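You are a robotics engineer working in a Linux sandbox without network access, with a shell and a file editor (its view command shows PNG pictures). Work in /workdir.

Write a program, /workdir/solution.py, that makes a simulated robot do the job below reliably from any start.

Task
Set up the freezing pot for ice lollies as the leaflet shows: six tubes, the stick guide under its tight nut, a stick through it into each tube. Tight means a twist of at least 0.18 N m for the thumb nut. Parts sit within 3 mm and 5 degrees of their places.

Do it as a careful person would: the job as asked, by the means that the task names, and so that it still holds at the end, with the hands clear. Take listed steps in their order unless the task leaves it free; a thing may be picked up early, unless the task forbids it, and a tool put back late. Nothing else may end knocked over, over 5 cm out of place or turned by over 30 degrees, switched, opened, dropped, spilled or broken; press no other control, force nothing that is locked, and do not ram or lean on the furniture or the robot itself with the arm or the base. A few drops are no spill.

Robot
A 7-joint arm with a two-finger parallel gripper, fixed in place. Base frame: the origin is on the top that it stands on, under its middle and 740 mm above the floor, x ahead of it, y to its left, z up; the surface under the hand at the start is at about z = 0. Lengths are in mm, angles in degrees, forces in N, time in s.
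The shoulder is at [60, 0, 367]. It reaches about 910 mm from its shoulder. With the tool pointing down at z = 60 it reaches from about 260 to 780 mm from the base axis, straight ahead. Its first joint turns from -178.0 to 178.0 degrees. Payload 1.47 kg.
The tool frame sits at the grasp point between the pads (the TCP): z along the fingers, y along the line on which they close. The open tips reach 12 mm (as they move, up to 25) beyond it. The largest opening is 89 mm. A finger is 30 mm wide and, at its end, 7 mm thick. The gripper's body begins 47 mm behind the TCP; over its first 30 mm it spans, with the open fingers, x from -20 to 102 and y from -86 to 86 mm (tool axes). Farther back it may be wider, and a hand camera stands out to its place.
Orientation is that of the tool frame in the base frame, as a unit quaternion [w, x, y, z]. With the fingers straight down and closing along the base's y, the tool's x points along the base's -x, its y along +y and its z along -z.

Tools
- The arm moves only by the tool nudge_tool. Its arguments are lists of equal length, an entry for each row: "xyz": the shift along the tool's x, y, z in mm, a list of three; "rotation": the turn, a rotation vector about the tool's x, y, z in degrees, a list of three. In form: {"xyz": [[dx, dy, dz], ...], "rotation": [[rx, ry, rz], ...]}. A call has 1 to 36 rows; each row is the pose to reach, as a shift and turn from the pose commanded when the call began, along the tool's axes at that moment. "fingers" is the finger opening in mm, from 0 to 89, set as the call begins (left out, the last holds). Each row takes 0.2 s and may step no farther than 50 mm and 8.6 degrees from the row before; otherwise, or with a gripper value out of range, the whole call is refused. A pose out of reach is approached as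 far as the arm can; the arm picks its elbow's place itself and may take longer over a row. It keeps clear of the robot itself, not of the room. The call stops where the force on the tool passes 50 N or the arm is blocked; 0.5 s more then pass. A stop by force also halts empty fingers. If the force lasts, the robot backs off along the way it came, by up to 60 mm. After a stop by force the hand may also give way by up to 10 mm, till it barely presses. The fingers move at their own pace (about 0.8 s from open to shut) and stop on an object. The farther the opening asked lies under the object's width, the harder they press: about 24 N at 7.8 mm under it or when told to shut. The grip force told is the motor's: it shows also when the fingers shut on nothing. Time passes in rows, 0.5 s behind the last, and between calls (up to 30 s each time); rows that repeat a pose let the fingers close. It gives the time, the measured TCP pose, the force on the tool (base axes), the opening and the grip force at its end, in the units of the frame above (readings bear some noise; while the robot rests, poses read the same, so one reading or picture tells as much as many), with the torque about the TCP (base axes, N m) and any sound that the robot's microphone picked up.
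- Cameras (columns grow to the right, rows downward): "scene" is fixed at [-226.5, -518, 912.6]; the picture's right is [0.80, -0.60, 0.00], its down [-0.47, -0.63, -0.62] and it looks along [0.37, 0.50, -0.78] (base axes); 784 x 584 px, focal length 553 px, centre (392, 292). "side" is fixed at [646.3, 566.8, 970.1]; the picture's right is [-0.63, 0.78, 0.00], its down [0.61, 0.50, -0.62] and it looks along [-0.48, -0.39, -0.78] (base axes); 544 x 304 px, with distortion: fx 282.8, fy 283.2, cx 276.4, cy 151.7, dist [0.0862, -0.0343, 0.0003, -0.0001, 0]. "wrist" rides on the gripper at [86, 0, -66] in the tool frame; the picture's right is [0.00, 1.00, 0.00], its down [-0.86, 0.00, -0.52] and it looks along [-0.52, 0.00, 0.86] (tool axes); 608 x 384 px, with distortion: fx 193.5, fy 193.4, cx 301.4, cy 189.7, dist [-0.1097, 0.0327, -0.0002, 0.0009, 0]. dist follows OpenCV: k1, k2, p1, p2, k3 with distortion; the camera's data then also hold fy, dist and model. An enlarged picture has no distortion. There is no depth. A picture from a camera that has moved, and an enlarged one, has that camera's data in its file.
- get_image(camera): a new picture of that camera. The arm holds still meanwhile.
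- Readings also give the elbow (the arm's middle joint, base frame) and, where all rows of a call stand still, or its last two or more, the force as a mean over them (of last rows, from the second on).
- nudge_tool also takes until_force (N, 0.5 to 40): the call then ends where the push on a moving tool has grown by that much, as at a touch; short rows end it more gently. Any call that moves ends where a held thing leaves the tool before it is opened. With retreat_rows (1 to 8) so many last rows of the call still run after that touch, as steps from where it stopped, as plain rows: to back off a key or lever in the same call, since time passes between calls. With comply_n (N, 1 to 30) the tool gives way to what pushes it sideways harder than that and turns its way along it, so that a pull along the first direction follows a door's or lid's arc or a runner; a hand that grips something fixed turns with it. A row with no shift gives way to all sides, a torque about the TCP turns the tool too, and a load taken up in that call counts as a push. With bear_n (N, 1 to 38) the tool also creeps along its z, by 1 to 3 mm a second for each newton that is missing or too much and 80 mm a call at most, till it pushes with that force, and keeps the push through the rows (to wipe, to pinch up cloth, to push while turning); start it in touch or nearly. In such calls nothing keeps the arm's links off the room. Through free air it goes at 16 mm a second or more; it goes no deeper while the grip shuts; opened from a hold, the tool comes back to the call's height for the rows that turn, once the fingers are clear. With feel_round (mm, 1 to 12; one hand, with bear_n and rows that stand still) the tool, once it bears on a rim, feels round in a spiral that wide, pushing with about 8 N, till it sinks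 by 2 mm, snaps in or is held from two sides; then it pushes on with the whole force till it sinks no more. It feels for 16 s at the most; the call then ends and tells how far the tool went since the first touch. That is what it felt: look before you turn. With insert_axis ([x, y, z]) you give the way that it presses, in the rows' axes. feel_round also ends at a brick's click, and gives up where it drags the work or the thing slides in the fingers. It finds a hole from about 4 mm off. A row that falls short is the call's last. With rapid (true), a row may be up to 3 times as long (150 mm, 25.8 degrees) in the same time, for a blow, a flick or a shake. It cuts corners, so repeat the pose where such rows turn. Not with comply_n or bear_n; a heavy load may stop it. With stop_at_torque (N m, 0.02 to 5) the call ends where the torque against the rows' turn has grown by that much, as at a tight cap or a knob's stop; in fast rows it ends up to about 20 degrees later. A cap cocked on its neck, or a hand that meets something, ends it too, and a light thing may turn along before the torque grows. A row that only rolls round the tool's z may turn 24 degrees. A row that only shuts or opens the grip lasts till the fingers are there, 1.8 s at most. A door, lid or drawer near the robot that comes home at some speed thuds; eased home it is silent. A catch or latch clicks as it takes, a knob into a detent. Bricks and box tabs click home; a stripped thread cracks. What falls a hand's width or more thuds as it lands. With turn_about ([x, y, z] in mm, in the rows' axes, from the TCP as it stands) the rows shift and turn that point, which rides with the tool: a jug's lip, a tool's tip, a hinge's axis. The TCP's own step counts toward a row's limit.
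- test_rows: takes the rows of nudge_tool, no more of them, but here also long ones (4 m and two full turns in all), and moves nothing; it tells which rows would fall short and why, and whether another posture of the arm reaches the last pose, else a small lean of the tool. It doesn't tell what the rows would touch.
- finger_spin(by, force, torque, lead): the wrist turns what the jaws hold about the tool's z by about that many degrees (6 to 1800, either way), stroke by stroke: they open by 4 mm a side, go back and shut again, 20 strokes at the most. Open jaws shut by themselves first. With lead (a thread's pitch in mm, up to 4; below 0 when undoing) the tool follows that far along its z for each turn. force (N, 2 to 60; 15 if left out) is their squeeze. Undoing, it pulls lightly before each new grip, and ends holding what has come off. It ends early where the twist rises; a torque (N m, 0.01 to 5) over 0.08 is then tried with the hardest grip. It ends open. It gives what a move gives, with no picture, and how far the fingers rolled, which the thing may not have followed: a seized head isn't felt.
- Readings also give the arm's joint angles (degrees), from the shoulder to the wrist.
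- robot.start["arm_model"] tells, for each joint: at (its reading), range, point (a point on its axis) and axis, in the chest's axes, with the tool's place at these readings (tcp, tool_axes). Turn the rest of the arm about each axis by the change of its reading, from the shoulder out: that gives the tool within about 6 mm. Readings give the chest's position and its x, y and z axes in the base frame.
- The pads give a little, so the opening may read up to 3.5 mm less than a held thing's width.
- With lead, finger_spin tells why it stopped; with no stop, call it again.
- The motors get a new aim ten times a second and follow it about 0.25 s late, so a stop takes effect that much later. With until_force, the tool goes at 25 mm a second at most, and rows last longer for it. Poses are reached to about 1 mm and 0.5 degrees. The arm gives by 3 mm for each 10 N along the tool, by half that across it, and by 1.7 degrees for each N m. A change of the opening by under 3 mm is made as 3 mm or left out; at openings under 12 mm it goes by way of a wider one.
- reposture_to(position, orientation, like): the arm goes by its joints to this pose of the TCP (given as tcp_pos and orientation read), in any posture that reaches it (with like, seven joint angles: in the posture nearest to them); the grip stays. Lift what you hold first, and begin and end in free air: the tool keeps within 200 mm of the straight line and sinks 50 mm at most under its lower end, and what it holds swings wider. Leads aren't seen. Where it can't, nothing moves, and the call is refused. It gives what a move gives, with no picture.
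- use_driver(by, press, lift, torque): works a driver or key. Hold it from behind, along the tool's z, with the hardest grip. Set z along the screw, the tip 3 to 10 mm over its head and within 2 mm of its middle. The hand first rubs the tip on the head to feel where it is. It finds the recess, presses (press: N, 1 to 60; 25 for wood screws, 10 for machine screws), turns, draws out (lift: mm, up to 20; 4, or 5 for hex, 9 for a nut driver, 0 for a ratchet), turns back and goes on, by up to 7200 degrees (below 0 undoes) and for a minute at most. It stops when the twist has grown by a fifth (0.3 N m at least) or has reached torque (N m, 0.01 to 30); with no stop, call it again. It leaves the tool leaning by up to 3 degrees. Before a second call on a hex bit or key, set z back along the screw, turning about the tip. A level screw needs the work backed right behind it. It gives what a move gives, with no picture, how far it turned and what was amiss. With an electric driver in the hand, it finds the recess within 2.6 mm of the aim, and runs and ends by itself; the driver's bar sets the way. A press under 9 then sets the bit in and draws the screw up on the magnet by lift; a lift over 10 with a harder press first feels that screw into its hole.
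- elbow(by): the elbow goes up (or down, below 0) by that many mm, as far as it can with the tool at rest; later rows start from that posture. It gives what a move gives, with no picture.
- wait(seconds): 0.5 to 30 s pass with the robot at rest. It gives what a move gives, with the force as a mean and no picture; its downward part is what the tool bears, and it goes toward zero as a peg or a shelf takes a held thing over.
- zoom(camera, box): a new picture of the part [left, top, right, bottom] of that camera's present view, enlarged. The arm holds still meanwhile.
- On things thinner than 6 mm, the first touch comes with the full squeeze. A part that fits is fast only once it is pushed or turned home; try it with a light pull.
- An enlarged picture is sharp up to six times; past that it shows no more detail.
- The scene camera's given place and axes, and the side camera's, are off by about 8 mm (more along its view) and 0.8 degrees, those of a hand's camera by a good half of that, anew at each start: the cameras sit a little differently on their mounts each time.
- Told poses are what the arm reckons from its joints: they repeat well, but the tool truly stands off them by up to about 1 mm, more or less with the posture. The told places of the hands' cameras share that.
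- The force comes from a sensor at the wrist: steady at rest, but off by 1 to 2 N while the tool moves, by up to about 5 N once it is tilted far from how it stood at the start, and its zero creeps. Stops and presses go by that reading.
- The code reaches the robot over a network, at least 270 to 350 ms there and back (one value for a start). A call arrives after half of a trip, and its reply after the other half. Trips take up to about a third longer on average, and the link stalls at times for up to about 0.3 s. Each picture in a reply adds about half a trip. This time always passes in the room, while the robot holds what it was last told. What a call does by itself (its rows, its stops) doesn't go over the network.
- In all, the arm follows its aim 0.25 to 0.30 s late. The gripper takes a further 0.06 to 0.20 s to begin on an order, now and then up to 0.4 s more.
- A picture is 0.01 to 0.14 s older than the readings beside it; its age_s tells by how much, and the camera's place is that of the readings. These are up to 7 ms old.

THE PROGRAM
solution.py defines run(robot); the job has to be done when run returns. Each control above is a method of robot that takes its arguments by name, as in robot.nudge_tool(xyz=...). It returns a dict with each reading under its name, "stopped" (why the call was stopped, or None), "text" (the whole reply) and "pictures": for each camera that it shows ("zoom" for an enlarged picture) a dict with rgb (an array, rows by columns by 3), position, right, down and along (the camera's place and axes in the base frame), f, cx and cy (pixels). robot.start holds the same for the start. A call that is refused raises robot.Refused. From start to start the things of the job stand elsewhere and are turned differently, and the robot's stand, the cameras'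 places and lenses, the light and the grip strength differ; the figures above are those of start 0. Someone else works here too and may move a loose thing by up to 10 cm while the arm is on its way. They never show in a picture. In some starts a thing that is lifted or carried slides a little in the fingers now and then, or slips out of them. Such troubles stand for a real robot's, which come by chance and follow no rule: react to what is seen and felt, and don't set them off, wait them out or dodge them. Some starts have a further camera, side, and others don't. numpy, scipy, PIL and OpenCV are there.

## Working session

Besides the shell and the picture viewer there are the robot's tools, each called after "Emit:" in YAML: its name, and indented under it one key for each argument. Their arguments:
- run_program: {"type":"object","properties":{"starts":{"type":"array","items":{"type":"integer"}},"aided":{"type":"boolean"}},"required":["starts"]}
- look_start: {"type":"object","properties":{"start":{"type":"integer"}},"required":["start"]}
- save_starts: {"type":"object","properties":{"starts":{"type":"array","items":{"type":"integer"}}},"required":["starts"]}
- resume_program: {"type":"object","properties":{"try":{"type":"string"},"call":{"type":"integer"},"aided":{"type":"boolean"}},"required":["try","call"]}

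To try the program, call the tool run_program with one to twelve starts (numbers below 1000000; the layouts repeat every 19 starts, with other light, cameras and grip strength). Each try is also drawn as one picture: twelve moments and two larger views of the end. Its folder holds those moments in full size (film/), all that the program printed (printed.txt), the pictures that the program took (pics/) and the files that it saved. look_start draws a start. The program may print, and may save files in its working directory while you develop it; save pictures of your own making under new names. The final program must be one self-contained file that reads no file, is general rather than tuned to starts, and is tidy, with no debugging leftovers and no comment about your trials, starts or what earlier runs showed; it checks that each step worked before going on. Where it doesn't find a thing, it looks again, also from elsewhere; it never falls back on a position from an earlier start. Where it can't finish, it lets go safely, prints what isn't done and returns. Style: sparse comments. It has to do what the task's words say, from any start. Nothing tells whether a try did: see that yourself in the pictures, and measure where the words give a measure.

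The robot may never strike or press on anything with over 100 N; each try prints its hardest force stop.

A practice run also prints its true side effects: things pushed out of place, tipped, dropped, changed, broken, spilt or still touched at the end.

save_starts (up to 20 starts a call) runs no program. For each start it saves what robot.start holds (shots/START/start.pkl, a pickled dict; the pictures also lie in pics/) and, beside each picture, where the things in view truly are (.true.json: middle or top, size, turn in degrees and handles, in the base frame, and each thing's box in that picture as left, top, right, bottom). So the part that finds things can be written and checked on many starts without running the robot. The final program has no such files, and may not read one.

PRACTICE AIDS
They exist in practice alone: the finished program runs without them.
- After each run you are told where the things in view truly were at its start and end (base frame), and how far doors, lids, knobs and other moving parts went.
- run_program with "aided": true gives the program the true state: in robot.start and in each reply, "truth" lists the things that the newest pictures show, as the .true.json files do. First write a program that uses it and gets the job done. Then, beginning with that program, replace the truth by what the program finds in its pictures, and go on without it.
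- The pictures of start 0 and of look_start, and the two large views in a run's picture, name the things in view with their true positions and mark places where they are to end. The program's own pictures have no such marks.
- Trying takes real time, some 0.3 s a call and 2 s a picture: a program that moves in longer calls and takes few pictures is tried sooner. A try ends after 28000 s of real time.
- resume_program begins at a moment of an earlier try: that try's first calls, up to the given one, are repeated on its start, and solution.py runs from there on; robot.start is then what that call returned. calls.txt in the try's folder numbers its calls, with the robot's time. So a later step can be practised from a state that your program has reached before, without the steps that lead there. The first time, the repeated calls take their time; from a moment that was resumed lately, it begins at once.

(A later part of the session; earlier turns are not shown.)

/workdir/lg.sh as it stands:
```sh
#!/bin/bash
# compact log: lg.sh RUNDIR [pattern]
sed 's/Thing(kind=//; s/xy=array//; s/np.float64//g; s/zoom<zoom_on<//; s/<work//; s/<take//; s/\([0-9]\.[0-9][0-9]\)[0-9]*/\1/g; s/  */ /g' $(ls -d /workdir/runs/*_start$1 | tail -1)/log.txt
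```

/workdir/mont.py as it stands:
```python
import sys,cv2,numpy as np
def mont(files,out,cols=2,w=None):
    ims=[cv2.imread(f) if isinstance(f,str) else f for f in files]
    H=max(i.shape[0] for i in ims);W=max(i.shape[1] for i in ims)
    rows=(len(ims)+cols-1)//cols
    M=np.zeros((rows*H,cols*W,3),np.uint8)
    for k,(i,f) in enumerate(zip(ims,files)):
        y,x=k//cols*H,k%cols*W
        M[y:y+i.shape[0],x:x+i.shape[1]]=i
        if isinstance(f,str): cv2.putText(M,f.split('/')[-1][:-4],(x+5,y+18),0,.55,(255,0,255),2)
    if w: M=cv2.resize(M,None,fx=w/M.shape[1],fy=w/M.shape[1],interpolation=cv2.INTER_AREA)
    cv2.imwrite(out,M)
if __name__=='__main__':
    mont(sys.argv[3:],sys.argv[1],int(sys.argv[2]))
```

```bash
cd /workdir && cat src/d_plan.py src/e_job.py
```

```text
# For each grip: the opening to come with, the width held, how deep the pads reach below the point taken.
GRIPS = {'tube': (44, 25.7, 20), 'fallen tube': (48, 25.7, 10.5), 'nut': (50, 32.3, 12), 'guide': (89, 76.8, 10.3),
         'eye': (36, 18.7, 10), 'stick': (20, 5.9, 26), 'fallen stick': (28, 5.9, 2.2)}
TILTS = (0, 10, -10, 20, -20, 30, -30, 45)
HOVER = 100


@dataclass
class Grasp:
    pose: np.ndarray
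    hold: Hold
    grip: str


def grasp_at(thing, grip, point, yaw, tilt):
    """The grasp that has this point of a thing in the middle of the pads' part that meets it."""
    _, width, depth = GRIPS[grip]
    sine, cosine = abs(np.sin(np.radians(tilt))), np.cos(np.radians(tilt))
    span = min(32, depth / max(sine, 1e-6))
    inside = [(span / 2 - 16) * np.sign(tilt), 0, fingertips(width) - (depth - span * sine / 2) / cosine]
    q = pose(point, point[2], yaw, tilt)
    q = moved(q, -frame(q) @ inside)
    foot = np.r_[thing.xy, 8 if thing.kind == 'stick' else 0]
    return Grasp(q, Hold(thing.kind, (foot - q[:3]) @ frame(q), tilt, thing.yaw - yaw), grip)


def skewed_grasp(thing, along, skew, turn, tilt):
    """A grasp of a lying part, which swings into line with the pads as they close."""
    point, heading = thing.point(along, 0), thing.yaw + skew
    aligned = Thing(thing.kind, point - along * unit(heading), heading)
    return grasp_at(aligned, thing.kind, np.r_[point, GRIPS[thing.kind][1] / 2], heading + turn, tilt)


def grasps(thing):
    """Groups of grasps, the plainest first."""
    for tilt in TILTS:
        if thing.kind == 'guide':
            yaws = thing.yaw + np.arange(6) * 60
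            if tilt == 0:
                yield [grasp_at(thing, 'guide', np.r_[thing.xy, 12], yaw, 0) for yaw in yaws]
            yield [grasp_at(thing, 'eye', np.r_[thing.xy + RING * unit(yaw), 12], yaw + turn, tilt)
                   for yaw in yaws for turn in (0, 180)]
        elif thing.kind.startswith('fallen'):
            for alongs, skews in ((0,), (0,)), ((0, -18, 18), (0, -10, 10, -20, 20)):
                yield [skewed_grasp(thing, *choice, tilt) for choice in product(alongs, skews, (0, 180))]
        else:
            point = np.r_[thing.xy, HEIGHT[thing.kind] + 8 * (thing.kind == 'stick')]
            yield [grasp_at(thing, thing.kind, point, yaw, tilt) for yaw in range(0, 360, 10)]


def raising_grasps(thing):
    """Grasps near the forward end of a lying part, from which tilting the hand stands it up."""
    kind = thing.kind.split()[1]
    point = np.r_[thing.point(HEIGHT[kind] / 2 - 17, 0), GRIPS[thing.kind][1] / 2]
    foot = np.r_[thing.point(-HEIGHT[kind] / 2, 0), point[2]]
    for turn, tilt, upright in (180, 50, -40), (0, -25, 65):
        q = grasp_at(thing, thing.kind, point, thing.yaw + turn, tilt).pose
        yield [Grasp(q, Hold(kind, (foot - q[:3]) @ frame(q), upright), thing.kind)]


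def merit(q, width, boxes, rise=HOVER):
    """How well the hand can go straight down to a pose: None if it cannot, else more is better."""
    joints, above = posture(q), posture(moved(q, rise * UP))
    if joints is None or above is None or np.abs(joints - above).max() > 70:
        return None
    fingers, body = room(joints, width, boxes)
    if fingers < 2 or body < 5:
        return None
    return min(fingers, 12) + min(body, 36) / 3 - (abs(joints[4]) + abs(joints[6])) / 60 - ramp(above[3], 170, 179)


def ranked(options, rate):
    rated = [(rate(option), option) for option in options]
    return [option for score, option in sorted(rated, key=lambda r: -(r[0] or 0)) if score is not None]


class Worker:
    """Looks at the table and moves about over it without touching anything."""

    def __init__(self, robot):
        self.robot, self.arm, self.camera = robot, Arm(robot), Camera()
        picture, axes = robot.start['pictures']['wrist'], frame(self.arm.at)
        self.lens = ((picture['position'] - self.arm.at[:3]) @ axes,
                     np.array([picture[key] for key in ('right', 'down', 'along')]) @ axes)
        self.things, self.pot, self.hold, self.table, self.calibrated = [], None, None, None, False
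        self.tubes, self.sticks, self.guide_on, self.nut_on = set(), set(), False, False
        self.sticks_astray, self.phantoms = 0, []

    def boxes(self, without=None):
        boxes = solids(Thing('stand', np.zeros(2)))
        for thing in self.things:
            if thing is not without:
                boxes += solids(thing)
        if self.pot:
            boxes += solids(self.pot, SOLIDS['pot'] + [(*RING * SIXFOLD[k], 0, 0, 14, 84) for k in self.tubes]
                            + [(*RING * SIXFOLD[k], 0, 0, 4, 132) for k in self.sticks]
                            + [(0, 0, 0, 0, 66, 98)] * self.guide_on + [(0, 0, 0, 0, 17, 112)] * self.nut_on)
        return np.array(boxes, float)

    def travel(self, q, lowest=None):
        """Goes to a pose in free air by the lowest way that is clear."""
        arm, goal, boxes = self.arm, posture(q), np.vstack([self.boxes(), (0, 0, 0, 0, 0, 2000, 30)])
        if goal is None:
            raise Trouble('a pose is out of reach')

        def gap(joints):
            return min(room(joints, arm.width, boxes, self.hold))

        def raised(q, z):
            azimuth, radius = polar(q)
            for r, tilt in (radius, q[4]), (np.clip(radius, 300, 600), q[4]), (np.clip(radius, 300, 600), 0):
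                joints = posture(pose(AXIS + r * unit(azimuth), max(z, q[2]), q[3], tilt))
                if joints is not None:
                    return joints
            return posture(pose(AXIS + 450 * unit(azimuth), max(z, q[2]), azimuth))

        if lowest is None:
            near = np.linalg.norm(q[:2] - arm.at[:2]) < 150
            lowest = min(q[2], arm.at[2]) if near else 150 + (self.hold.foot[2] if self.hold else 25)
        need = min(20, gap(arm.joints) - 1, gap(goal) - 1)
        for z in np.arange(lowest, 480, 30):
            route = [arm.joints] + [raised(p, z) for p in (arm.at, q) if p[2] < z - 15] + [goal]
            if all(gap(a + (b - a) * f) > need for a, b in zip(route, route[1:]) for f in np.linspace(0, 1, 16)):
                for joints in route[1:]:
                    arm.swing(joints)
                return
        raise Trouble('no clear way')

    def picture(self):
        return View(self.robot.get_image(camera='wrist')['pictures']['wrist'], self.camera, self.arm.width > 85)

    def zoom(self, points):
        """An enlarged picture that takes in these points."""
        axes = frame(self.arm.at)
        lens = View({**self.robot.start['pictures']['wrist'], 'position': self.arm.at[:3] + axes @ self.lens[0],
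                     **dict(zip(('right', 'down', 'along'), self.lens[1] @ axes.T))}, self.camera)
        pixels, size = lens.project(points), np.array(lens.rgb.shape[1::-1])
        low, high = (pixels.min(0) - 6).clip(0, size - 40), (pixels.max(0) + 6).clip(40, size)
        box = [int(v) for v in (*low, *np.maximum(high, low + 30))]
        return View(self.robot.zoom(camera='wrist', box=box)['pictures']['zoom'], self.camera)

    def zoom_on(self, xy, radius, *heights):
        return self.zoom(np.vstack([circle(np.r_[xy, z], radius)[0] for z in heights]))

    def all_of(self, *kinds):
        return [thing for thing in self.things if thing.kind in kinds]

    def overview(self, turn):
        """Wide pictures of the whole table, taken from above everything on it."""
        self.arm.grip(89)
        azimuths = (np.array([-72, -24, 24, 72]) + turn) * (1 if polar(self.arm.at)[0] < 0 else -1)
        views = []
        for radius, tilt, order in (470, 42, 1), (350, 12, -1):
            for azimuth in azimuths[::order]:
                self.travel(pose(AXIS + radius * unit(azimuth), SURVEY_Z, azimuth, tilt), SURVEY_Z)
                views.append(self.picture())
        return views

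    def note(self, kind, views, count=1):
        """Adds up to so many things of a kind to those known; tells how many were not found."""
        for _, xy, yaw in match(kind, views, *WORKSPACE, boxes=self.boxes()) if count else ():
            on_table = kind == 'leaflet' or cv2.pointPolygonTest(self.table, tuple(xy), True) > 12
            phantom = any(kind == other.kind and np.linalg.norm(xy - other.xy) < 10 for other in self.phantoms)
            if count and on_table and not phantom and clearance(np.array([[*xy, 0, 0]]), self.boxes()) > 4:
                self.things.append(Thing(kind, xy, yaw))
                count -= 1
        return count

    def find_pot(self, views, centre, half, step=None):
        """Takes the pot's rough place from the views; tells whether it was seen."""
        boxes = [box for leaflet in self.all_of('leaflet') for box in solids(leaflet)]
        kinds = ['pot'] + ['filled pot', 'covered pot'] * self.calibrated
        found = [(*hit, kind) for kind in kinds for hit in match(kind, views, centre, half, step, boxes)]
        if found:
            _, xy, yaw, kind = max(found, key=lambda hit: hit[0])
            before = self.pot.yaw if self.pot else 0
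            self.pot, self.guide_on = Thing('pot', xy, before + wrap(yaw - before, 60)), kind == 'covered pot'
        return bool(found)

    def survey(self):
        """Finds everything on the table, looking again from elsewhere while something is missing."""
        for turn in 0, 22:
            views = self.overview(turn)
            learn_colours(self.camera, views)
            self.table, self.things, self.pot = table_outline(views), [], None
            if self.note('leaflet', views) and not turn or not self.find_pot(views, *WORKSPACE):
                continue
            if not self.calibrated:
                self.calibrate()
            for leaflet in self.things:
                for _, leaflet.xy, leaflet.yaw in match('leaflet', views, leaflet.xy, 25, 5):
                    break
            self.look_at_pot()
            self.note('tube block', views)
            missing = self.note('stick block', views)
            missing += self.note('guide', views, not self.guide_on) + self.note('nut', views, not self.nut_on)
            missing += self.note('fallen tube', views, self.note('tube', views, 6 - len(self.tubes)))
            self.note('fallen stick', views, self.sticks_astray)
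            for block in self.all_of('stick block'):
                self.things += [Thing('stick', block.point(*slot)) for slot in SLOTS]
            if not missing:
                return
            self.phantoms = []
        if not self.pot:
            raise Trouble('the pot was not found')

    def calibrate(self):
        """Finds how the camera really sits on the hand from several views of the empty pot."""
        views, sightings, azimuth = [], [], polar(self.pot.xy)[0]
        for turn, z, back in (-110, 310, 100), (-70, 190, 50), (0, 310, 40), (70, 190, 90), (110, 310, 30):
            xy = self.pot.xy - back * unit(azimuth + turn)
            for q in pose(xy, z, azimuth + turn), pose(xy, 310, azimuth + turn):
                joints = posture(q)
                if joints is not None and min(room(joints, 89, self.boxes())) > 20:
                    self.travel(q)
                    view = self.zoom_on(self.pot.xy, POT_RADIUS + 20, POT_TOP)
                    for _, *rough in match('pot', [view], self.pot.xy, 24, 2)[:1]:
                        views.append(view)
                        sightings.append(fit_standing(view, pot_outline, *rough)[:2])
                    break
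        if len(views) < 3:
            raise Trouble('the pot was not seen from enough sides')
        self.pot.xy, self.pot.yaw, met = fit_mount(self.camera, views, sightings)
        log('mount', self.camera.mount, met)
        if met < .88:
            self.camera.mount = np.zeros(6)
            raise Trouble('the views of the pot do not agree')
        self.calibrated = True

    def pot_views(self, yaws):
        """Poses with the camera over the pot and what is held above it."""
        for share, yaw in product((1, .5, 0), yaws):
            q = self.hold.tool_pose(self.pot.xy, max(150, 220 - self.hold.foot[2]), yaw) if self.hold else pose(self.pot.xy, 220, yaw)
            camera = q[:2] + (frame(q) @ self.lens[0])[:2]
            q[:2] += share * (self.pot.xy + 28 * unit(yaw) - camera)
            joints = posture(q)
            if joints is not None and min(room(joints, self.arm.width, self.boxes(), self.hold)) > 8:
                yield q

    def look_at_pot(self, yaw=None):
        """Measures where the pot stands and what is in it; gives the view."""
        for _ in range(3):
            yaws = ([] if yaw is None else [yaw]) + [polar(self.pot.xy)[0] + turn for turn in (0, 60, -60, 120, -120)]
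            q = next(self.pot_views(yaws), None)
            if q is None:
                break
            self.travel(q)
            view = self.zoom_on(self.pot.xy, POT_RADIUS + 18, POT_TOP, 84)
            if self.find_pot([view], self.pot.xy, 12, 2) and self.read_pot(view):
                return view
            if not self.find_pot([self.picture()], self.pot.xy, 130):
                break
        raise Trouble('the pot cannot be made out')

    def read_pot(self, view):
        pot = self.pot
        if self.guide_on:
            pot.xy, pot.yaw, met = fit_standing(view, guide_outline, pot.xy, pot.yaw, SEAT['guide'])
            holes = pot.xy + RING * unit(pot.yaw + np.arange(6) * 60)
            self.nut_on = share(view, 'brass', circle(np.r_[pot.xy, 114], 11)[0]) > .4
            canes = [share(view, 'cane', np.array([[*xy, z] for z in range(104, 122)])) for xy in holes]
            self.sticks = {k for k in range(6) if canes[k] > .5}
            log('covered', pot, round(met, 2), self.nut_on, np.round(canes, 2))
            return met > .5
        pot.xy, pot.yaw, _ = fit_standing(view, lambda eye: pot_outline(eye, ()), pot.xy, pot.yaw)
        holes = pot.xy + RING * unit(pot.yaw + np.arange(6) * 60)
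        leads = [fit_standing(view, tube_outline, xy, 0, SEAT['tube'])[2] - fit_standing(view, hole_outline, xy, 0)[2] for xy in holes]
        blues = [share(view, 'blue', np.vstack([circle(np.r_[xy, POT_TOP], r)[0] for r in (4, 7, 10, 12)])) for xy in holes]
        filled = [k for k in range(6) if leads[k] > 0 and blues[k] < .12]
        empty = [k for k in range(6) if leads[k] < 0 and blues[k] > .1]
        pot.xy, pot.yaw, met = fit_standing(view, lambda eye: pot_outline(eye, empty, filled), pot.xy, pot.yaw)
        log('pot', pot, round(met, 2), np.round(leads, 2), np.round(blues, 2))
        if met > .5:
            self.tubes = (self.tubes | set(filled)) - set(empty)
        return met > .5

    def look_at(self, thing):
        """Measures a loose thing from close by."""
        seen = self.all_of('stick block')[0] if thing.kind == 'stick' else thing
        outline, radius, height = CLOSE_LOOKS[seen.kind]
        view = self.zoom_on(seen.xy, radius + 22, 0, height)
        found = match(seen.kind, [view], seen.xy, 16, 1 if radius < 70 else 2)
        if not found:
            self.phantoms.append(seen)
            raise Trouble(f'the {seen.kind} is no longer there')
        score, xy, yaw = found[0]
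        xy, yaw, met = fit_standing(view, outline, xy, yaw) if outline else fit_lying(view, seen.kind, xy, yaw)
        log('close', seen, '->', xy, round(yaw, 1), round(score, 2), round(met, 2))
        if met < .4:
            raise Trouble(f'the {seen.kind} cannot be made out')
        period = TEMPLATES[seen.kind][1]
        seen.xy, seen.yaw = xy, seen.yaw + (wrap(yaw - seen.yaw, period) if period else 0)
        if thing.kind == 'stick':
            self.read_block(view, seen)

    def read_block(self, view, block):
        for stick in self.all_of('stick'):
            stick.xy = min((block.point(*slot) for slot in SLOTS), key=lambda xy: np.linalg.norm(xy - stick.xy))
            dark = share(view, 'dark', circle(np.r_[stick.xy, 38], 1.2)[0])
            log('slot', stick.xy, round(dark, 2))
            if dark > .85:
                self.things.remove(stick)
```

```bash
cd /workdir && cat src/f_steps.py src/z_debug.py; cat lib.py show.py
```

```text
class Job(Worker):
    """Handles the parts, step by step."""

    def plan(self, thing, options=grasps):
        """The best grasp of the first group that has a possible one, or None."""
        boxes = self.boxes(without=thing)

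        def rate(grasp):
            score = merit(grasp.pose, GRIPS[grasp.grip][0], boxes)
            return None if score is None else score - abs(wrap(grasp.pose[3] - self.arm.at[3])) / 90

        return next((grasp for group in options(thing) for grasp in ranked(group, rate)), None)

    def pick(self, thing, options=grasps):
        arm = self.arm
        grasp = self.plan(thing, options)
        for attempt in range(4):
            if not grasp or attempt == 3:
                raise Trouble(f'the hand cannot get at the {thing.kind}')
            change = moved(grasp.pose, HOVER * UP) - arm.at
            if attempt and np.linalg.norm(change[:3]) < 20 and abs(wrap(change[3:])).max() < 12:
                break
            if arm.width > GRIPS[grasp.grip][0] + 3:
                arm.grip(GRIPS[grasp.grip][0])
            self.travel(moved(grasp.pose, HOVER * UP))
            self.look_at(thing)
            if thing not in self.things:
                return None
            grasp = self.plan(thing, options)
        wide, width, depth = GRIPS[grasp.grip]
        arm.move(moved(grasp.pose, HOVER * UP), fingers=wide)
        above = moved(grasp.pose, (depth + 22) * UP)
        arm.move(above, 20)
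        arm.feel(arm.corrected(above) - above + grasp.pose, 6, 5)
        if arm.at[2] > grasp.pose[2] + 3:
            raise Trouble(f'the fingers met something on the way to the {thing.kind}')
        arm.grip(0)
        if abs(arm.width - width) > 2.5:
            arm.grip(wide)
            raise Trouble(f'the fingers missed the {thing.kind}')
        self.things.remove(thing)
        self.hold = grasp.hold
        arm.move(moved(arm.aim, HOVER * UP), 15)
        return grasp

    def let_go(self, rise=HOVER):
        arm = self.arm
        arm.grip(min(89, arm.width + 13))
        self.hold = None
        arm.move(moved(arm.aim, rise * UP), 20)

    def best_yaw(self, xy, z, yaws):
        """The tool's yaw that leaves most room for setting what is held down at this place, or None."""
        boxes, width = self.boxes(), min(89, self.arm.width + 13)

        def rate(yaw):
            score = merit(self.hold.tool_pose(xy, z, yaw), width, boxes)
            return None if score is None else score - abs(wrap(yaw - self.arm.at[3])) / 180

        return next(iter(ranked(yaws, rate)), None)

    def free_spots(self, radius):
        """Clear places on the table that the hand reaches well, the roomiest first."""
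        boxes = self.boxes()
        places = [AXIS + r * unit(azimuth) for r in range(300, 560, 30) for azimuth in range(-100, 101, 4)]

        def rate(xy):
            free = min(clearance(np.array([[*xy, 0, radius]]), boxes), cv2.pointPolygonTest(self.table, tuple(xy), True) - radius)
            return None if free < 20 else min(free, 110) - np.linalg.norm(xy - self.arm.at[:2]) / 30

        return ranked(places, rate)

    def put_down(self, suits=lambda thing: True):
        """Sets what is held on a clear place, a lying part in line with the arm; gives it as a thing."""
        hold, arm = self.hold, self.arm
        for xy in self.free_spots(CLOSE_LOOKS[hold.kind][1])[:60]:
            azimuth = polar(xy)[0]
            yaw = self.best_yaw(xy, 0, [azimuth] if hold.kind.startswith('fallen') else azimuth + np.arange(-120, 121, 30))
            if yaw is not None and suits(Thing(hold.kind, xy, yaw + hold.turn)):
                break
        else:
            raise Trouble(f'there is no room to put the {hold.kind} down')
        self.travel(hold.tool_pose(xy, HOVER, yaw))
        arm.move(hold.tool_pose(xy, 20, yaw), 20)
        arm.feel(hold.tool_pose(xy, -4, yaw), 3, 2)
        self.things.append(Thing(hold.kind, xy, yaw + hold.turn))
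        self.let_go()
        return self.things[-1]

    def open_end(self, tube):
        """The heading of a lying tube's open end, which is the darker one when looked into."""
        light = {}
        for heading in tube.yaw, tube.yaw + 180:
            end = np.r_[tube.point(38 * np.cos(np.radians(heading - tube.yaw)), 0), 13]
            for turn in 0, 45, -45, 90, -90:
                q = pose(end[:2] + 120 * unit(heading) - 86 * unit(heading + turn), 130, heading + turn)
                joints = posture(q)
                if joints is not None and min(room(joints, self.arm.width, self.boxes())) > 15:
                    self.travel(q)
                    view = self.zoom_on(tube.xy, 55, 0, 26)
                    disc = end + grid((0, 0), 5, 1) @ np.array([[*unit(heading + 90), 0], UP])
                    light[heading] = min(np.mean(view.sample(view.colour, disc + np.r_[shift * unit(heading), 0])[..., 2])
                                         for shift in range(-6, 7, 2))
                    break
        log('ends', light)
        if len(light) < 2 or not np.ptp(list(light.values())) > .4:
            raise Trouble('the open end of a lying tube cannot be made out')
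        return min(light, key=light.get)

    def raise_up(self, thing):
        """Takes a lying tube or stick so that it hangs upright from the fingers."""
        def can_be_raised(laid):
            boxes = self.boxes()
            return all(any(merit(grasp.pose, GRIPS[laid.kind][0], boxes) is not None
                           for grasp, in raising_grasps(Thing(laid.kind, laid.xy, laid.yaw + turn))) for turn in (0, 180))

        self.pick(thing)
        thing = self.put_down(can_be_raised)
        self.look_at(thing)
        thing.yaw = self.open_end(thing) if thing.kind == 'fallen tube' else polar(thing.xy)[0] + 180
        self.pick(thing, raising_grasps)

    def take(self, kind):
        """Gets a part into the fingers in a way that lets it be fitted, by way of the table if need be."""
        for _ in range(8):
            nearest = sorted(self.all_of(kind), key=lambda thing: np.linalg.norm(thing.xy - self.pot.xy))
            thing = next((thing for thing in nearest + self.all_of('fallen ' + kind) if self.plan(thing)), None)
            if not thing:
                break
            if thing.kind != kind:
                self.raise_up(thing)
                if kind == 'tube':
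                    self.put_down()
            elif grasp := self.pick(thing):
                if grasp.grip == 'eye' or (kind == 'nut' and grasp.hold.tilt) or (kind == 'tube' and grasp.hold.tilt < -10):
                    self.put_down()
            if self.hold:
                return
        raise Trouble(f'no {kind} was found that the hand can get at')

    def look_at_held(self):
        if self.hold.kind != 'guide':
            q = self.arm.at
            foot = q[:3] + frame(q) @ self.hold.foot
            self.zoom_on(foot[:2], 25, foot[2] - 10, foot[2] + HEIGHT[self.hold.kind] + 5)

    def insert(self, holes, entry, turns):
        """Lowers what is held into one of the pot's holes, or on its post for None; gives which."""
        arm, hold, seat = self.arm, self.hold, SEAT[self.hold.kind]

        def place(hole):
            return self.pot.xy if hole is None else self.pot.point(*RING * SIXFOLD[hole])

        for offset in 0, 1.5, -1.5, 3, -3:
            yaw = None
            for _ in range(3):
                for hole in holes():
                    chosen = self.best_yaw(place(hole), seat, turns())
                    if chosen is not None:
                        break
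                else:
                    raise Trouble(f'the {hold.kind} cannot be brought to its place')
                if yaw is not None and abs(wrap(chosen - yaw)) < 15:
                    break
                yaw = chosen
                self.look_at_pot(yaw)
            self.look_at_held()
            yaw, xy = chosen, place(hole) + offset * unit(chosen)
            self.travel(hold.tool_pose(xy, max(150, entry + 25), yaw))
            above = hold.tool_pose(xy, entry + 20, yaw)
            arm.move(above, 20)
            error = arm.corrected(above) - above
            arm.feel(hold.tool_pose(xy, seat - 5, yaw) + error, 3.5, 1.5 if entry - seat < 30 else 4)
            depth = (arm.at[:3] + frame(arm.at) @ hold.foot)[2]
            log('insert', hold.kind, hole, offset, xy, round(depth, 1))
            if depth < seat + min(20, (entry - seat) / 2):
                return hole
            arm.move(moved(arm.aim, (150 - depth) * UP), 20)
        raise Trouble(f'the {hold.kind} does not go into its place')

    def any_turn(self):
        return polar(self.pot.xy)[0] + np.arange(-140, 141, 20)

    def fit_tube(self):
        self.take('tube')
        hole = self.insert(lambda: set(range(6)) - self.tubes, 84, self.any_turn)
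        self.let_go()
        self.look_at_pot(self.arm.at[3])
        if hole not in self.tubes:
            raise Trouble('a tube is not in its hole')

    def fit_guide(self):
        self.take('guide')
        self.insert(lambda: [None], STUD_TOP, lambda: self.pot.yaw - self.hold.turn + np.arange(6) * 60)
        self.let_go()
        self.look_at_pot(self.arm.at[3])
        if not self.guide_on:
            raise Trouble('the guide is not on the post')

    def fit_stick(self):
        self.take('stick')
        self.sticks_astray += 1
        hole = self.insert(lambda: set(range(6)) - self.sticks, 112, self.any_turn)
        self.let_go(60)
        self.look_at_pot(self.arm.at[3])
        if hole not in self.sticks:
            raise Trouble('a stick is not in its tube')
        self.sticks_astray -= 1

    def fit_nut(self):
        self.take('nut')
        self.insert(lambda: [None], STUD_TOP, self.any_turn)
        self.let_go(70)
        self.look_at_pot(self.arm.at[3])
        if not self.nut_on:
            raise Trouble('the nut is not on the stud')

    def turn(self, angle, step, **options):
        """Turns the hand clockwise, going down with the thread; tells whether the torque stopped it."""
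        arm, count = self.arm, int(abs(angle) / step) + 1
        change = np.array([0, 0, -PITCH * max(angle, 0) / 360, -angle, 0, 0])
        stopped = arm.rows([arm.aim + change * (i + 1) / count for i in range(count)], **options)
        if stopped and 'torque' not in stopped:
            raise Trouble(stopped)
        return bool(stopped)

    def turning_range(self):
        """The yaw at which a stroke on the nut begins, and how far it may go."""
        boxes, azimuth = self.boxes(), polar(self.pot.xy)[0]
        for stroke, middle in product((160, 100, 40), (0, 20, -20, 40, -40, 60, -60, 90, -90, 120, -120)):
            yaws = azimuth + middle + np.arange(stroke / 2, -stroke / 2 - 21, -20)
            if all(merit(pose(self.pot.xy, NUT_GRIP_Z, yaw), 46, boxes, 50) is not None for yaw in yaws):
                return yaws[0], stroke
        raise Trouble('there is no room to turn the nut')

    def tighten_nut(self):
        arm = self.arm
        first, stroke = self.turning_range()
        self.travel(pose(self.pot.xy, NUT_GRIP_Z + 50, first))
        arm.grip(46)
        if arm.feel(pose(self.pot.xy, NUT_GRIP_Z, first), 6, 5):
            raise Trouble('the fingers met something on the way to the nut')
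        best = 0
        for _ in range(3400 // stroke):
            zero = arm.reply['wrist_torque'][2]
            arm.grip(0)
            if abs(arm.width - GRIPS['nut'][1]) > 2.5:
                raise Trouble('the fingers missed the nut')
            if self.turn(stroke, 8, stop_at_torque=.12):
                for _ in range(12):
                    self.turn(1.4, 1.5)
                    best = max(best, arm.reply['wrist_torque'][2] - zero)
                    if best > TIGHT:
                        break
            arm.grip(46)
            if best > TIGHT:
                break
            arm.move(pose(self.pot.xy, NUT_GRIP_Z, arm.aim[3]))
            self.turn(-((first - arm.aim[3]) % 360), 20)
        log('tight', best)
        arm.move(moved(arm.aim, 70 * UP), 20)
        self.look_at_pot(arm.at[3])
        self.tight = best > TIGHT
        if not self.tight:
            raise Trouble('the nut does not tighten')

    def next_step(self):
        steps = [(len(self.tubes) == 6, self.fit_tube), (self.guide_on, self.fit_guide), (self.nut_on, self.fit_nut),
                 (self.tight, self.tighten_nut), (len(self.sticks) == 6, self.fit_stick)]
        return next((step for done, step in steps if not done), None)

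    def back_off(self):
        arm = self.arm
        if 'left the tool' in (arm.reply['stopped'] or '') or arm.width < 3:
            self.hold = None
        if not self.hold:
            arm.grip(min(89, arm.width + 13))
        arm.rows(arm.line(moved(arm.aim, np.clip(230 - arm.aim[2], 0, HOVER) * UP), 20))
        if self.hold and self.hold.kind != 'stick':
            self.put_down()

    def work(self):
        self.tight = False
        self.arm.move(moved(self.arm.aim, UP * max(0, SURVEY_Z - self.arm.aim[2])))
        troubles, known = 0, False
        while troubles < 4:
            try:
                if not known:
                    if troubles:
                        self.back_off()
                    self.survey()
                    known = True
                step = self.next_step()
                if not step:
                    return
                step()
            except (Trouble, self.robot.Refused) as trouble:
                print('Trouble:', trouble)
                troubles, known = troubles + 1, False


def run(robot):
    Job(robot).work()


import pickle as _pickle, builtins as _b, traceback as _tb
_log = open('log.txt', 'a')
def log(*a):
    _b.print(*a, file=_log, flush=True)
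def print(*a):
    log('PRINT', *a); _b.print(*a)
np.set_printoptions(suppress=True, precision=2, linewidth=200)
class Spy:
    def __init__(s, robot):
        s.robot, s.start, s.Refused, s.pics, s.n, s.truth, s.last = robot, robot.start, robot.Refused, [], 0, {}, robot.start
        s.seen(robot.start)
    def seen(s, r):
        for t in r.get('truth', []): s.truth.setdefault((t['name'], tuple(t['centre'])), t)
    def __getattr__(s, name):
        def call(**kw):
            s.n += 1
            who = '<'.join(f.name for f in _tb.extract_stack()[-2:-7:-1] if f.name not in ('rows', 'run', '_run', '<module>'))
            r = getattr(s.robot, name)(**kw)
            if name in ('get_image', 'zoom'):
                s.seen(r)
                s.pics.append(dict(tag=who, call=s.n, pic=list(r['pictures'].values())[0], truth=r.get('truth'), tcp=s.last['tcp_pos'], ori=s.last['orientation'], w=s.last['opening']))
                near = [(t['name'][-5:], [int(c) for c in t['centre']], int(t['yaw']), int(t['tilt'])) for t in r.get('truth', []) if np.hypot(*(np.array(t['centre'][:2]) - s.last['tcp_pos'][:2])) < (90 if 'look_at<' in who + '<' else 30) or (t['name'] == 'freezing pot' and 'pot' in who)]
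                log(f'#{s.n} pic{len(s.pics) - 1} {who} {near if name == "zoom" else ""}'.replace(', ', ','))
            elif 'tcp_pos' in r:
                s.last = r
                q = Arm.pose_of(r['tcp_pos'], Rotation.from_quat(np.roll(r['orientation'], -1)).as_matrix())
                extra = [(k, str(r[k])[:90]) for k in r if k not in ('time_s', 'tcp_pos', 'orientation', 'contact_force', 'wrist_torque', 'opening', 'gripper_force', 'joint angles', 'elbow', 'chest position', 'chest axes', 'text', 'stopped', 'pictures', 'truth', 'mean force') and not k.startswith(('joints allow', 'stopped'))]
                log(f"#{s.n} {r['time_s']:.0f}s {who} {q.round(1).tolist()} F{r['contact_force']} T{r['wrist_torque'][2]} w{r['opening']} {np.round(r['joint angles']).astype(int).tolist()} {(r['stopped'] or '')[:60]} {extra or ''}".replace(', ', ','))
            return r
        return call
_run = run
def run(robot):
    spy = Spy(robot)
    try:
        _run(spy)
    except Exception:
        print(_tb.format_exc()[-900:])
    finally:
        _pickle.dump(dict(log=spy.pics, truth=list(spy.truth.values())), open('data.pkl', 'wb'))
import glob,pickle,json,time,sys
exec(''.join(open(f).read() for f in sorted(glob.glob('/workdir/src/[a-y]_*.py'))))
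from mont import mont
np.set_printoptions(suppress=True,precision=2,linewidth=200)
def load(s):
    return pickle.load(open(sorted(glob.glob(f'/workdir/runs/*_start{s}/data.pkl'))[-1], 'rb'))
NAMES={'pot':'freezing pot','leaflet':'leaflet','tube':'lolly tube','fallen tube':'lolly tube','guide':'stick guide','nut':'thumb nut','tube block':'tube block','stick block':'stick block'}
def truth(D,kind):
    return [t for t in D['truth'] if t['name']==NAMES[kind] and (t['tilt']>45)==kind.startswith('fallen')]
def session(s):
    """data, camera with the learnt colours and logged mount"""
    import re
    f=sorted(glob.glob(f'/workdir/runs/*_start{s}/data.pkl'))[-1]
    D=pickle.load(open(f,'rb')); cam=Camera()
    learn_colours(cam,[View(l['pic'],cam,True) for l in D['log'] if l['tag'].startswith('picture<overview')][:8])
    try: cam.mount=np.array(re.findall(r'^mount \[(.*?)\]',open(f.replace('data.pkl','log.txt')).read(),re.M)[0].split(),float)
    except Exception: cam.mount=pickle.load(open('/workdir/cal2.pkl','rb'))[s]
    return D,cam
def tr(l,name): return [t for t in l['truth'] or [] if t['name']==name]
import sys,pickle,cv2
from mont import mont
d=pickle.load(open(sys.argv[1]+'/data.pkl','rb'))['log']
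idx=eval(sys.argv[2])
ims=[]
for i in idx:
    if i>=len(d): break
    im=d[i]['pic']['rgb'][...,::-1].copy(); cv2.putText(im,f"{i} {d[i]['tag']}",(5,18),0,.55,(255,0,255),2); ims.append(im)
mont(ims,sys.argv[3] if len(sys.argv)>3 else '/tmp/a.png',3)
```

```bash
cd /workdir && ls runs | tail -20 && ./lg.sh 76 | grep -n -i -E "nut|PRINT|mount" | cut -c1-260 | head -40
```

```text
011_start18
012_start18
013_start38
013_start39
013_start40
013_start41
013_start42
013_start43
013_start44
013_start45
013_start46
013_start47
014_start56
015_start53
015_start57
015_start59
016_start51
016_start72
016_start76
016_start78
37:mount [-1.67 -0.11 2.83 0.34 0.42 0.29] 0.99
243:#209 410s grip<pick<fit_nut [336.2,43.4,219.8,-11.1,-0.1,0.1] F[0.0,-0.3,-0.2] T0.0 w50.0 [8,-29,1,163,0,46,20] 
244:#210 411s swing<travel<pick<fit_nut [182.8,-28.0,174.4,-19.9,-30.0,0.4] F[0.4,-0.5,-0.4] T0.01 w50.0 [-16,-27,-1,170,2,67,2] 
245:#211 413s swing<travel<pick<fit_nut [183.1,-27.7,131.9,-19.9,-30.2,0.3] F[-0.1,-0.2,-0.6] T0.01 w50.0 [-15,-16,-1,171,2,55,2] 
246:#212 pic46 look_at<pick [('b nut',[180,-27,7],-96,0)]
247:close 'nut', ([178., -26.]), yaw=(0.0)) -> [179.43 -26.8 ] 8.4 1.0 0.97
248:#213 415s move<pick<fit_nut [184.3,-29.6,132.1,-29.9,-30.1,0.4] F[-0.1,-0.4,-0.4] T-0.01 w50.0 [-18,-16,-3,171,5,54,5] 
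249:#214 416s move<pick<fit_nut [183.8,-30.0,66.3,-29.8,-30.2,0.2] F[-0.4,-0.3,-0.5] T0.0 w50.0 [-16,6,-3,170,10,34,1] 
250:#215 419s feel<pick<fit_nut [184.9,-29.7,32.1,-30.1,-29.8,-0.2] F[0.0,-0.2,-0.2] T0.01 w50.0 [-17,17,0,168,15,25,-2] 
251:#216 420s grip<pick<fit_nut [184.6,-29.6,31.9,-30.1,-29.8,-0.2] F[-0.4,-0.2,-0.5] T0.0 w0.0 [-17,17,0,168,15,25,-2] 
252:#217 422s grip<pick<fit_nut [184.7,-29.6,31.9,-30.1,-29.8,-0.2] F[-0.3,-0.4,-0.6] T-0.01 w49.7 [-17,17,0,168,15,25,-2] 
253:PRINT Trouble: the fingers missed the nut
312:PRINT Trouble: no nut was found that the hand can get at
371:PRINT Trouble: no nut was found that the hand can get at
430:PRINT Trouble: no nut was found that the hand can get at
```

View /workdir/start0/pics/000_scene.png

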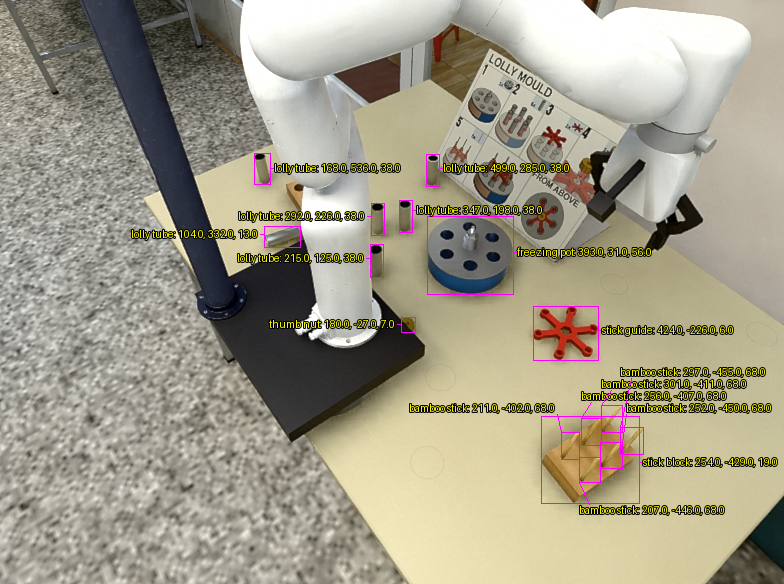

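```bash
cd /workdir && ls runs/016_start76 runs/016_start76/film | head -40; cat runs/016_start76/printed.txt | head -30; ./lg.sh 76 | sed -n 250,275p | cut -c1-200; python show.py runs/016_start76 '[46,47,48,49,50,51,52,53,54]' /tmp/a.png
```

```text
runs/016_start76:
calls.txt
data.pkl
film
film.png
log.txt
pics
printed.txt
solution.py

runs/016_start76/film:
00_0s.png
01_26s.png
02_72s.png
03_96s.png
04_120s.png
05_177s.png
06_223s.png
07_312s.png
08_387s.png
09_479s.png
10_664s.png
11_711s.png
Trouble: the fingers missed the nut
Trouble: no nut was found that the hand can get at
Trouble: no nut was found that the hand can get at
Trouble: no nut was found that the hand can get at
#215 419s feel<pick<fit_nut [184.9,-29.7,32.1,-30.1,-29.8,-0.2] F[0.0,-0.2,-0.2] T0.01 w50.0 [-17,17,0,168,15,25,-2] 
#216 420s grip<pick<fit_nut [184.6,-29.6,31.9,-30.1,-29.8,-0.2] F[-0.4,-0.2,-0.5] T0.0 w0.0 [-17,17,0,168,15,25,-2] 
#217 422s grip<pick<fit_nut [184.7,-29.6,31.9,-30.1,-29.8,-0.2] F[-0.3,-0.4,-0.6] T-0.01 w49.7 [-17,17,0,168,15,25,-2] 
PRINT Trouble: the fingers missed the nut
#218 423s grip<back_off [184.7,-29.6,31.8,-30.1,-29.8,-0.2] F[-0.3,-0.1,-0.6] T0.01 w62.3 [-17,17,0,168,15,25,-2] 
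#219 426s back_off [184.6,-29.2,131.8,-30.2,-29.7,-0.2] F[-0.2,-0.3,-0.6] T-0.01 w62.3 [-17,-16,-4,172,4,54,6] 
#220 427s grip<overview<survey [184.7,-29.2,131.8,-30.1,-29.8,-0.2] F[-0.3,-0.1,-0.5] T0.0 w88.5 [-17,-16,-4,172,4,54,6] 
#221 429s swing<travel<overview<survey [184.6,-28.7,350.0,-30.1,-29.6,0.2] F[-0.2,0.3,-0.4] T0.03 w88.5 [-21,-45,-1,149,4,105,9] 
#222 432s swing<travel<overview<survey [286.9,-233.3,307.8,-52.5,5.8,2.6] F[-0.1,-0.5,-0.6] T0.0 w88.5 [-46,-33,-1,151,2,55,5] 
#223 434s swing<travel<overview<survey [204.8,-446.9,350.2,-72.0,42.0,-0.0] F[-0.8,-0.1,-0.8] T0.04 w88.5 [-71,-21,-1,154,-1,5,1] 
#224 pic47 picture<overview<survey 
#225 436s swing<travel<overview<survey [375.3,-348.8,350.1,-47.9,41.9,-0.2] F[-0.5,-0.5,-0.3] T0.06 w88.5 [-48,-21,0,154,-2,5,1] 
#226 437s swing<travel<overview<survey [489.9,-190.5,350.1,-24.3,41.9,-0.2] F[-0.3,-0.7,-0.5] T0.05 w88.5 [-25,-21,1,154,-1,5,2] 
#227 pic48 picture<overview<survey 
#228 440s swing<travel<overview<survey [530.1,0.7,349.8,0.1,41.7,-0.3] F[0.3,-1.2,-0.2] T0.1 w88.5 [0,-21,0,154,-1,5,1] 
#229 442s swing<travel<overview<survey [489.4,191.2,349.6,24.3,42.3,-0.3] F[-0.3,-0.4,-0.4] T0.03 w88.5 [24,-21,0,154,0,5,0] 
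#230 pic49 picture<overview<survey 
#231 444s swing<travel<overview<survey [374.6,348.8,350.3,48.3,41.9,-0.5] F[-0.2,-0.3,-0.3] T0.03 w88.5 [47,-21,1,154,0,5,0] 
#232 446s swing<travel<overview<survey [205.2,446.0,350.0,71.9,42.1,0.2] F[-0.2,-0.5,-0.2] T0.03 w88.5 [72,-21,0,154,2,5,-1] 
#233 pic50 picture<overview<survey 
#234 449s swing<travel<overview<survey [167.8,332.8,350.2,72.1,12.2,0.0] F[-0.1,0.0,-0.2] T0.0 w88.5 [71,-34,1,148,1,55,0] 
#235 pic51 picture<overview<survey 
#236 451s swing<travel<overview<survey [294.5,260.1,349.8,48.1,12.0,0.1] F[-0.3,-0.2,-0.5] T-0.01 w88.5 [47,-34,1,147,1,55,-1] 
#237 453s swing<travel<overview<survey [379.9,142.1,350.4,24.1,12.0,0.1] F[0.1,0.1,-0.6] T-0.01 w88.5 [24,-34,0,147,0,55,-1] 
#238 pic52 picture<overview<survey 
#239 455s swing<travel<overview<survey [409.9,-0.4,350.0,-0.0,11.9,0.2] F[-0.1,-0.2,-0.4] T-0.01 w88.5 [0,-34,0,147,0,55,0] 
```

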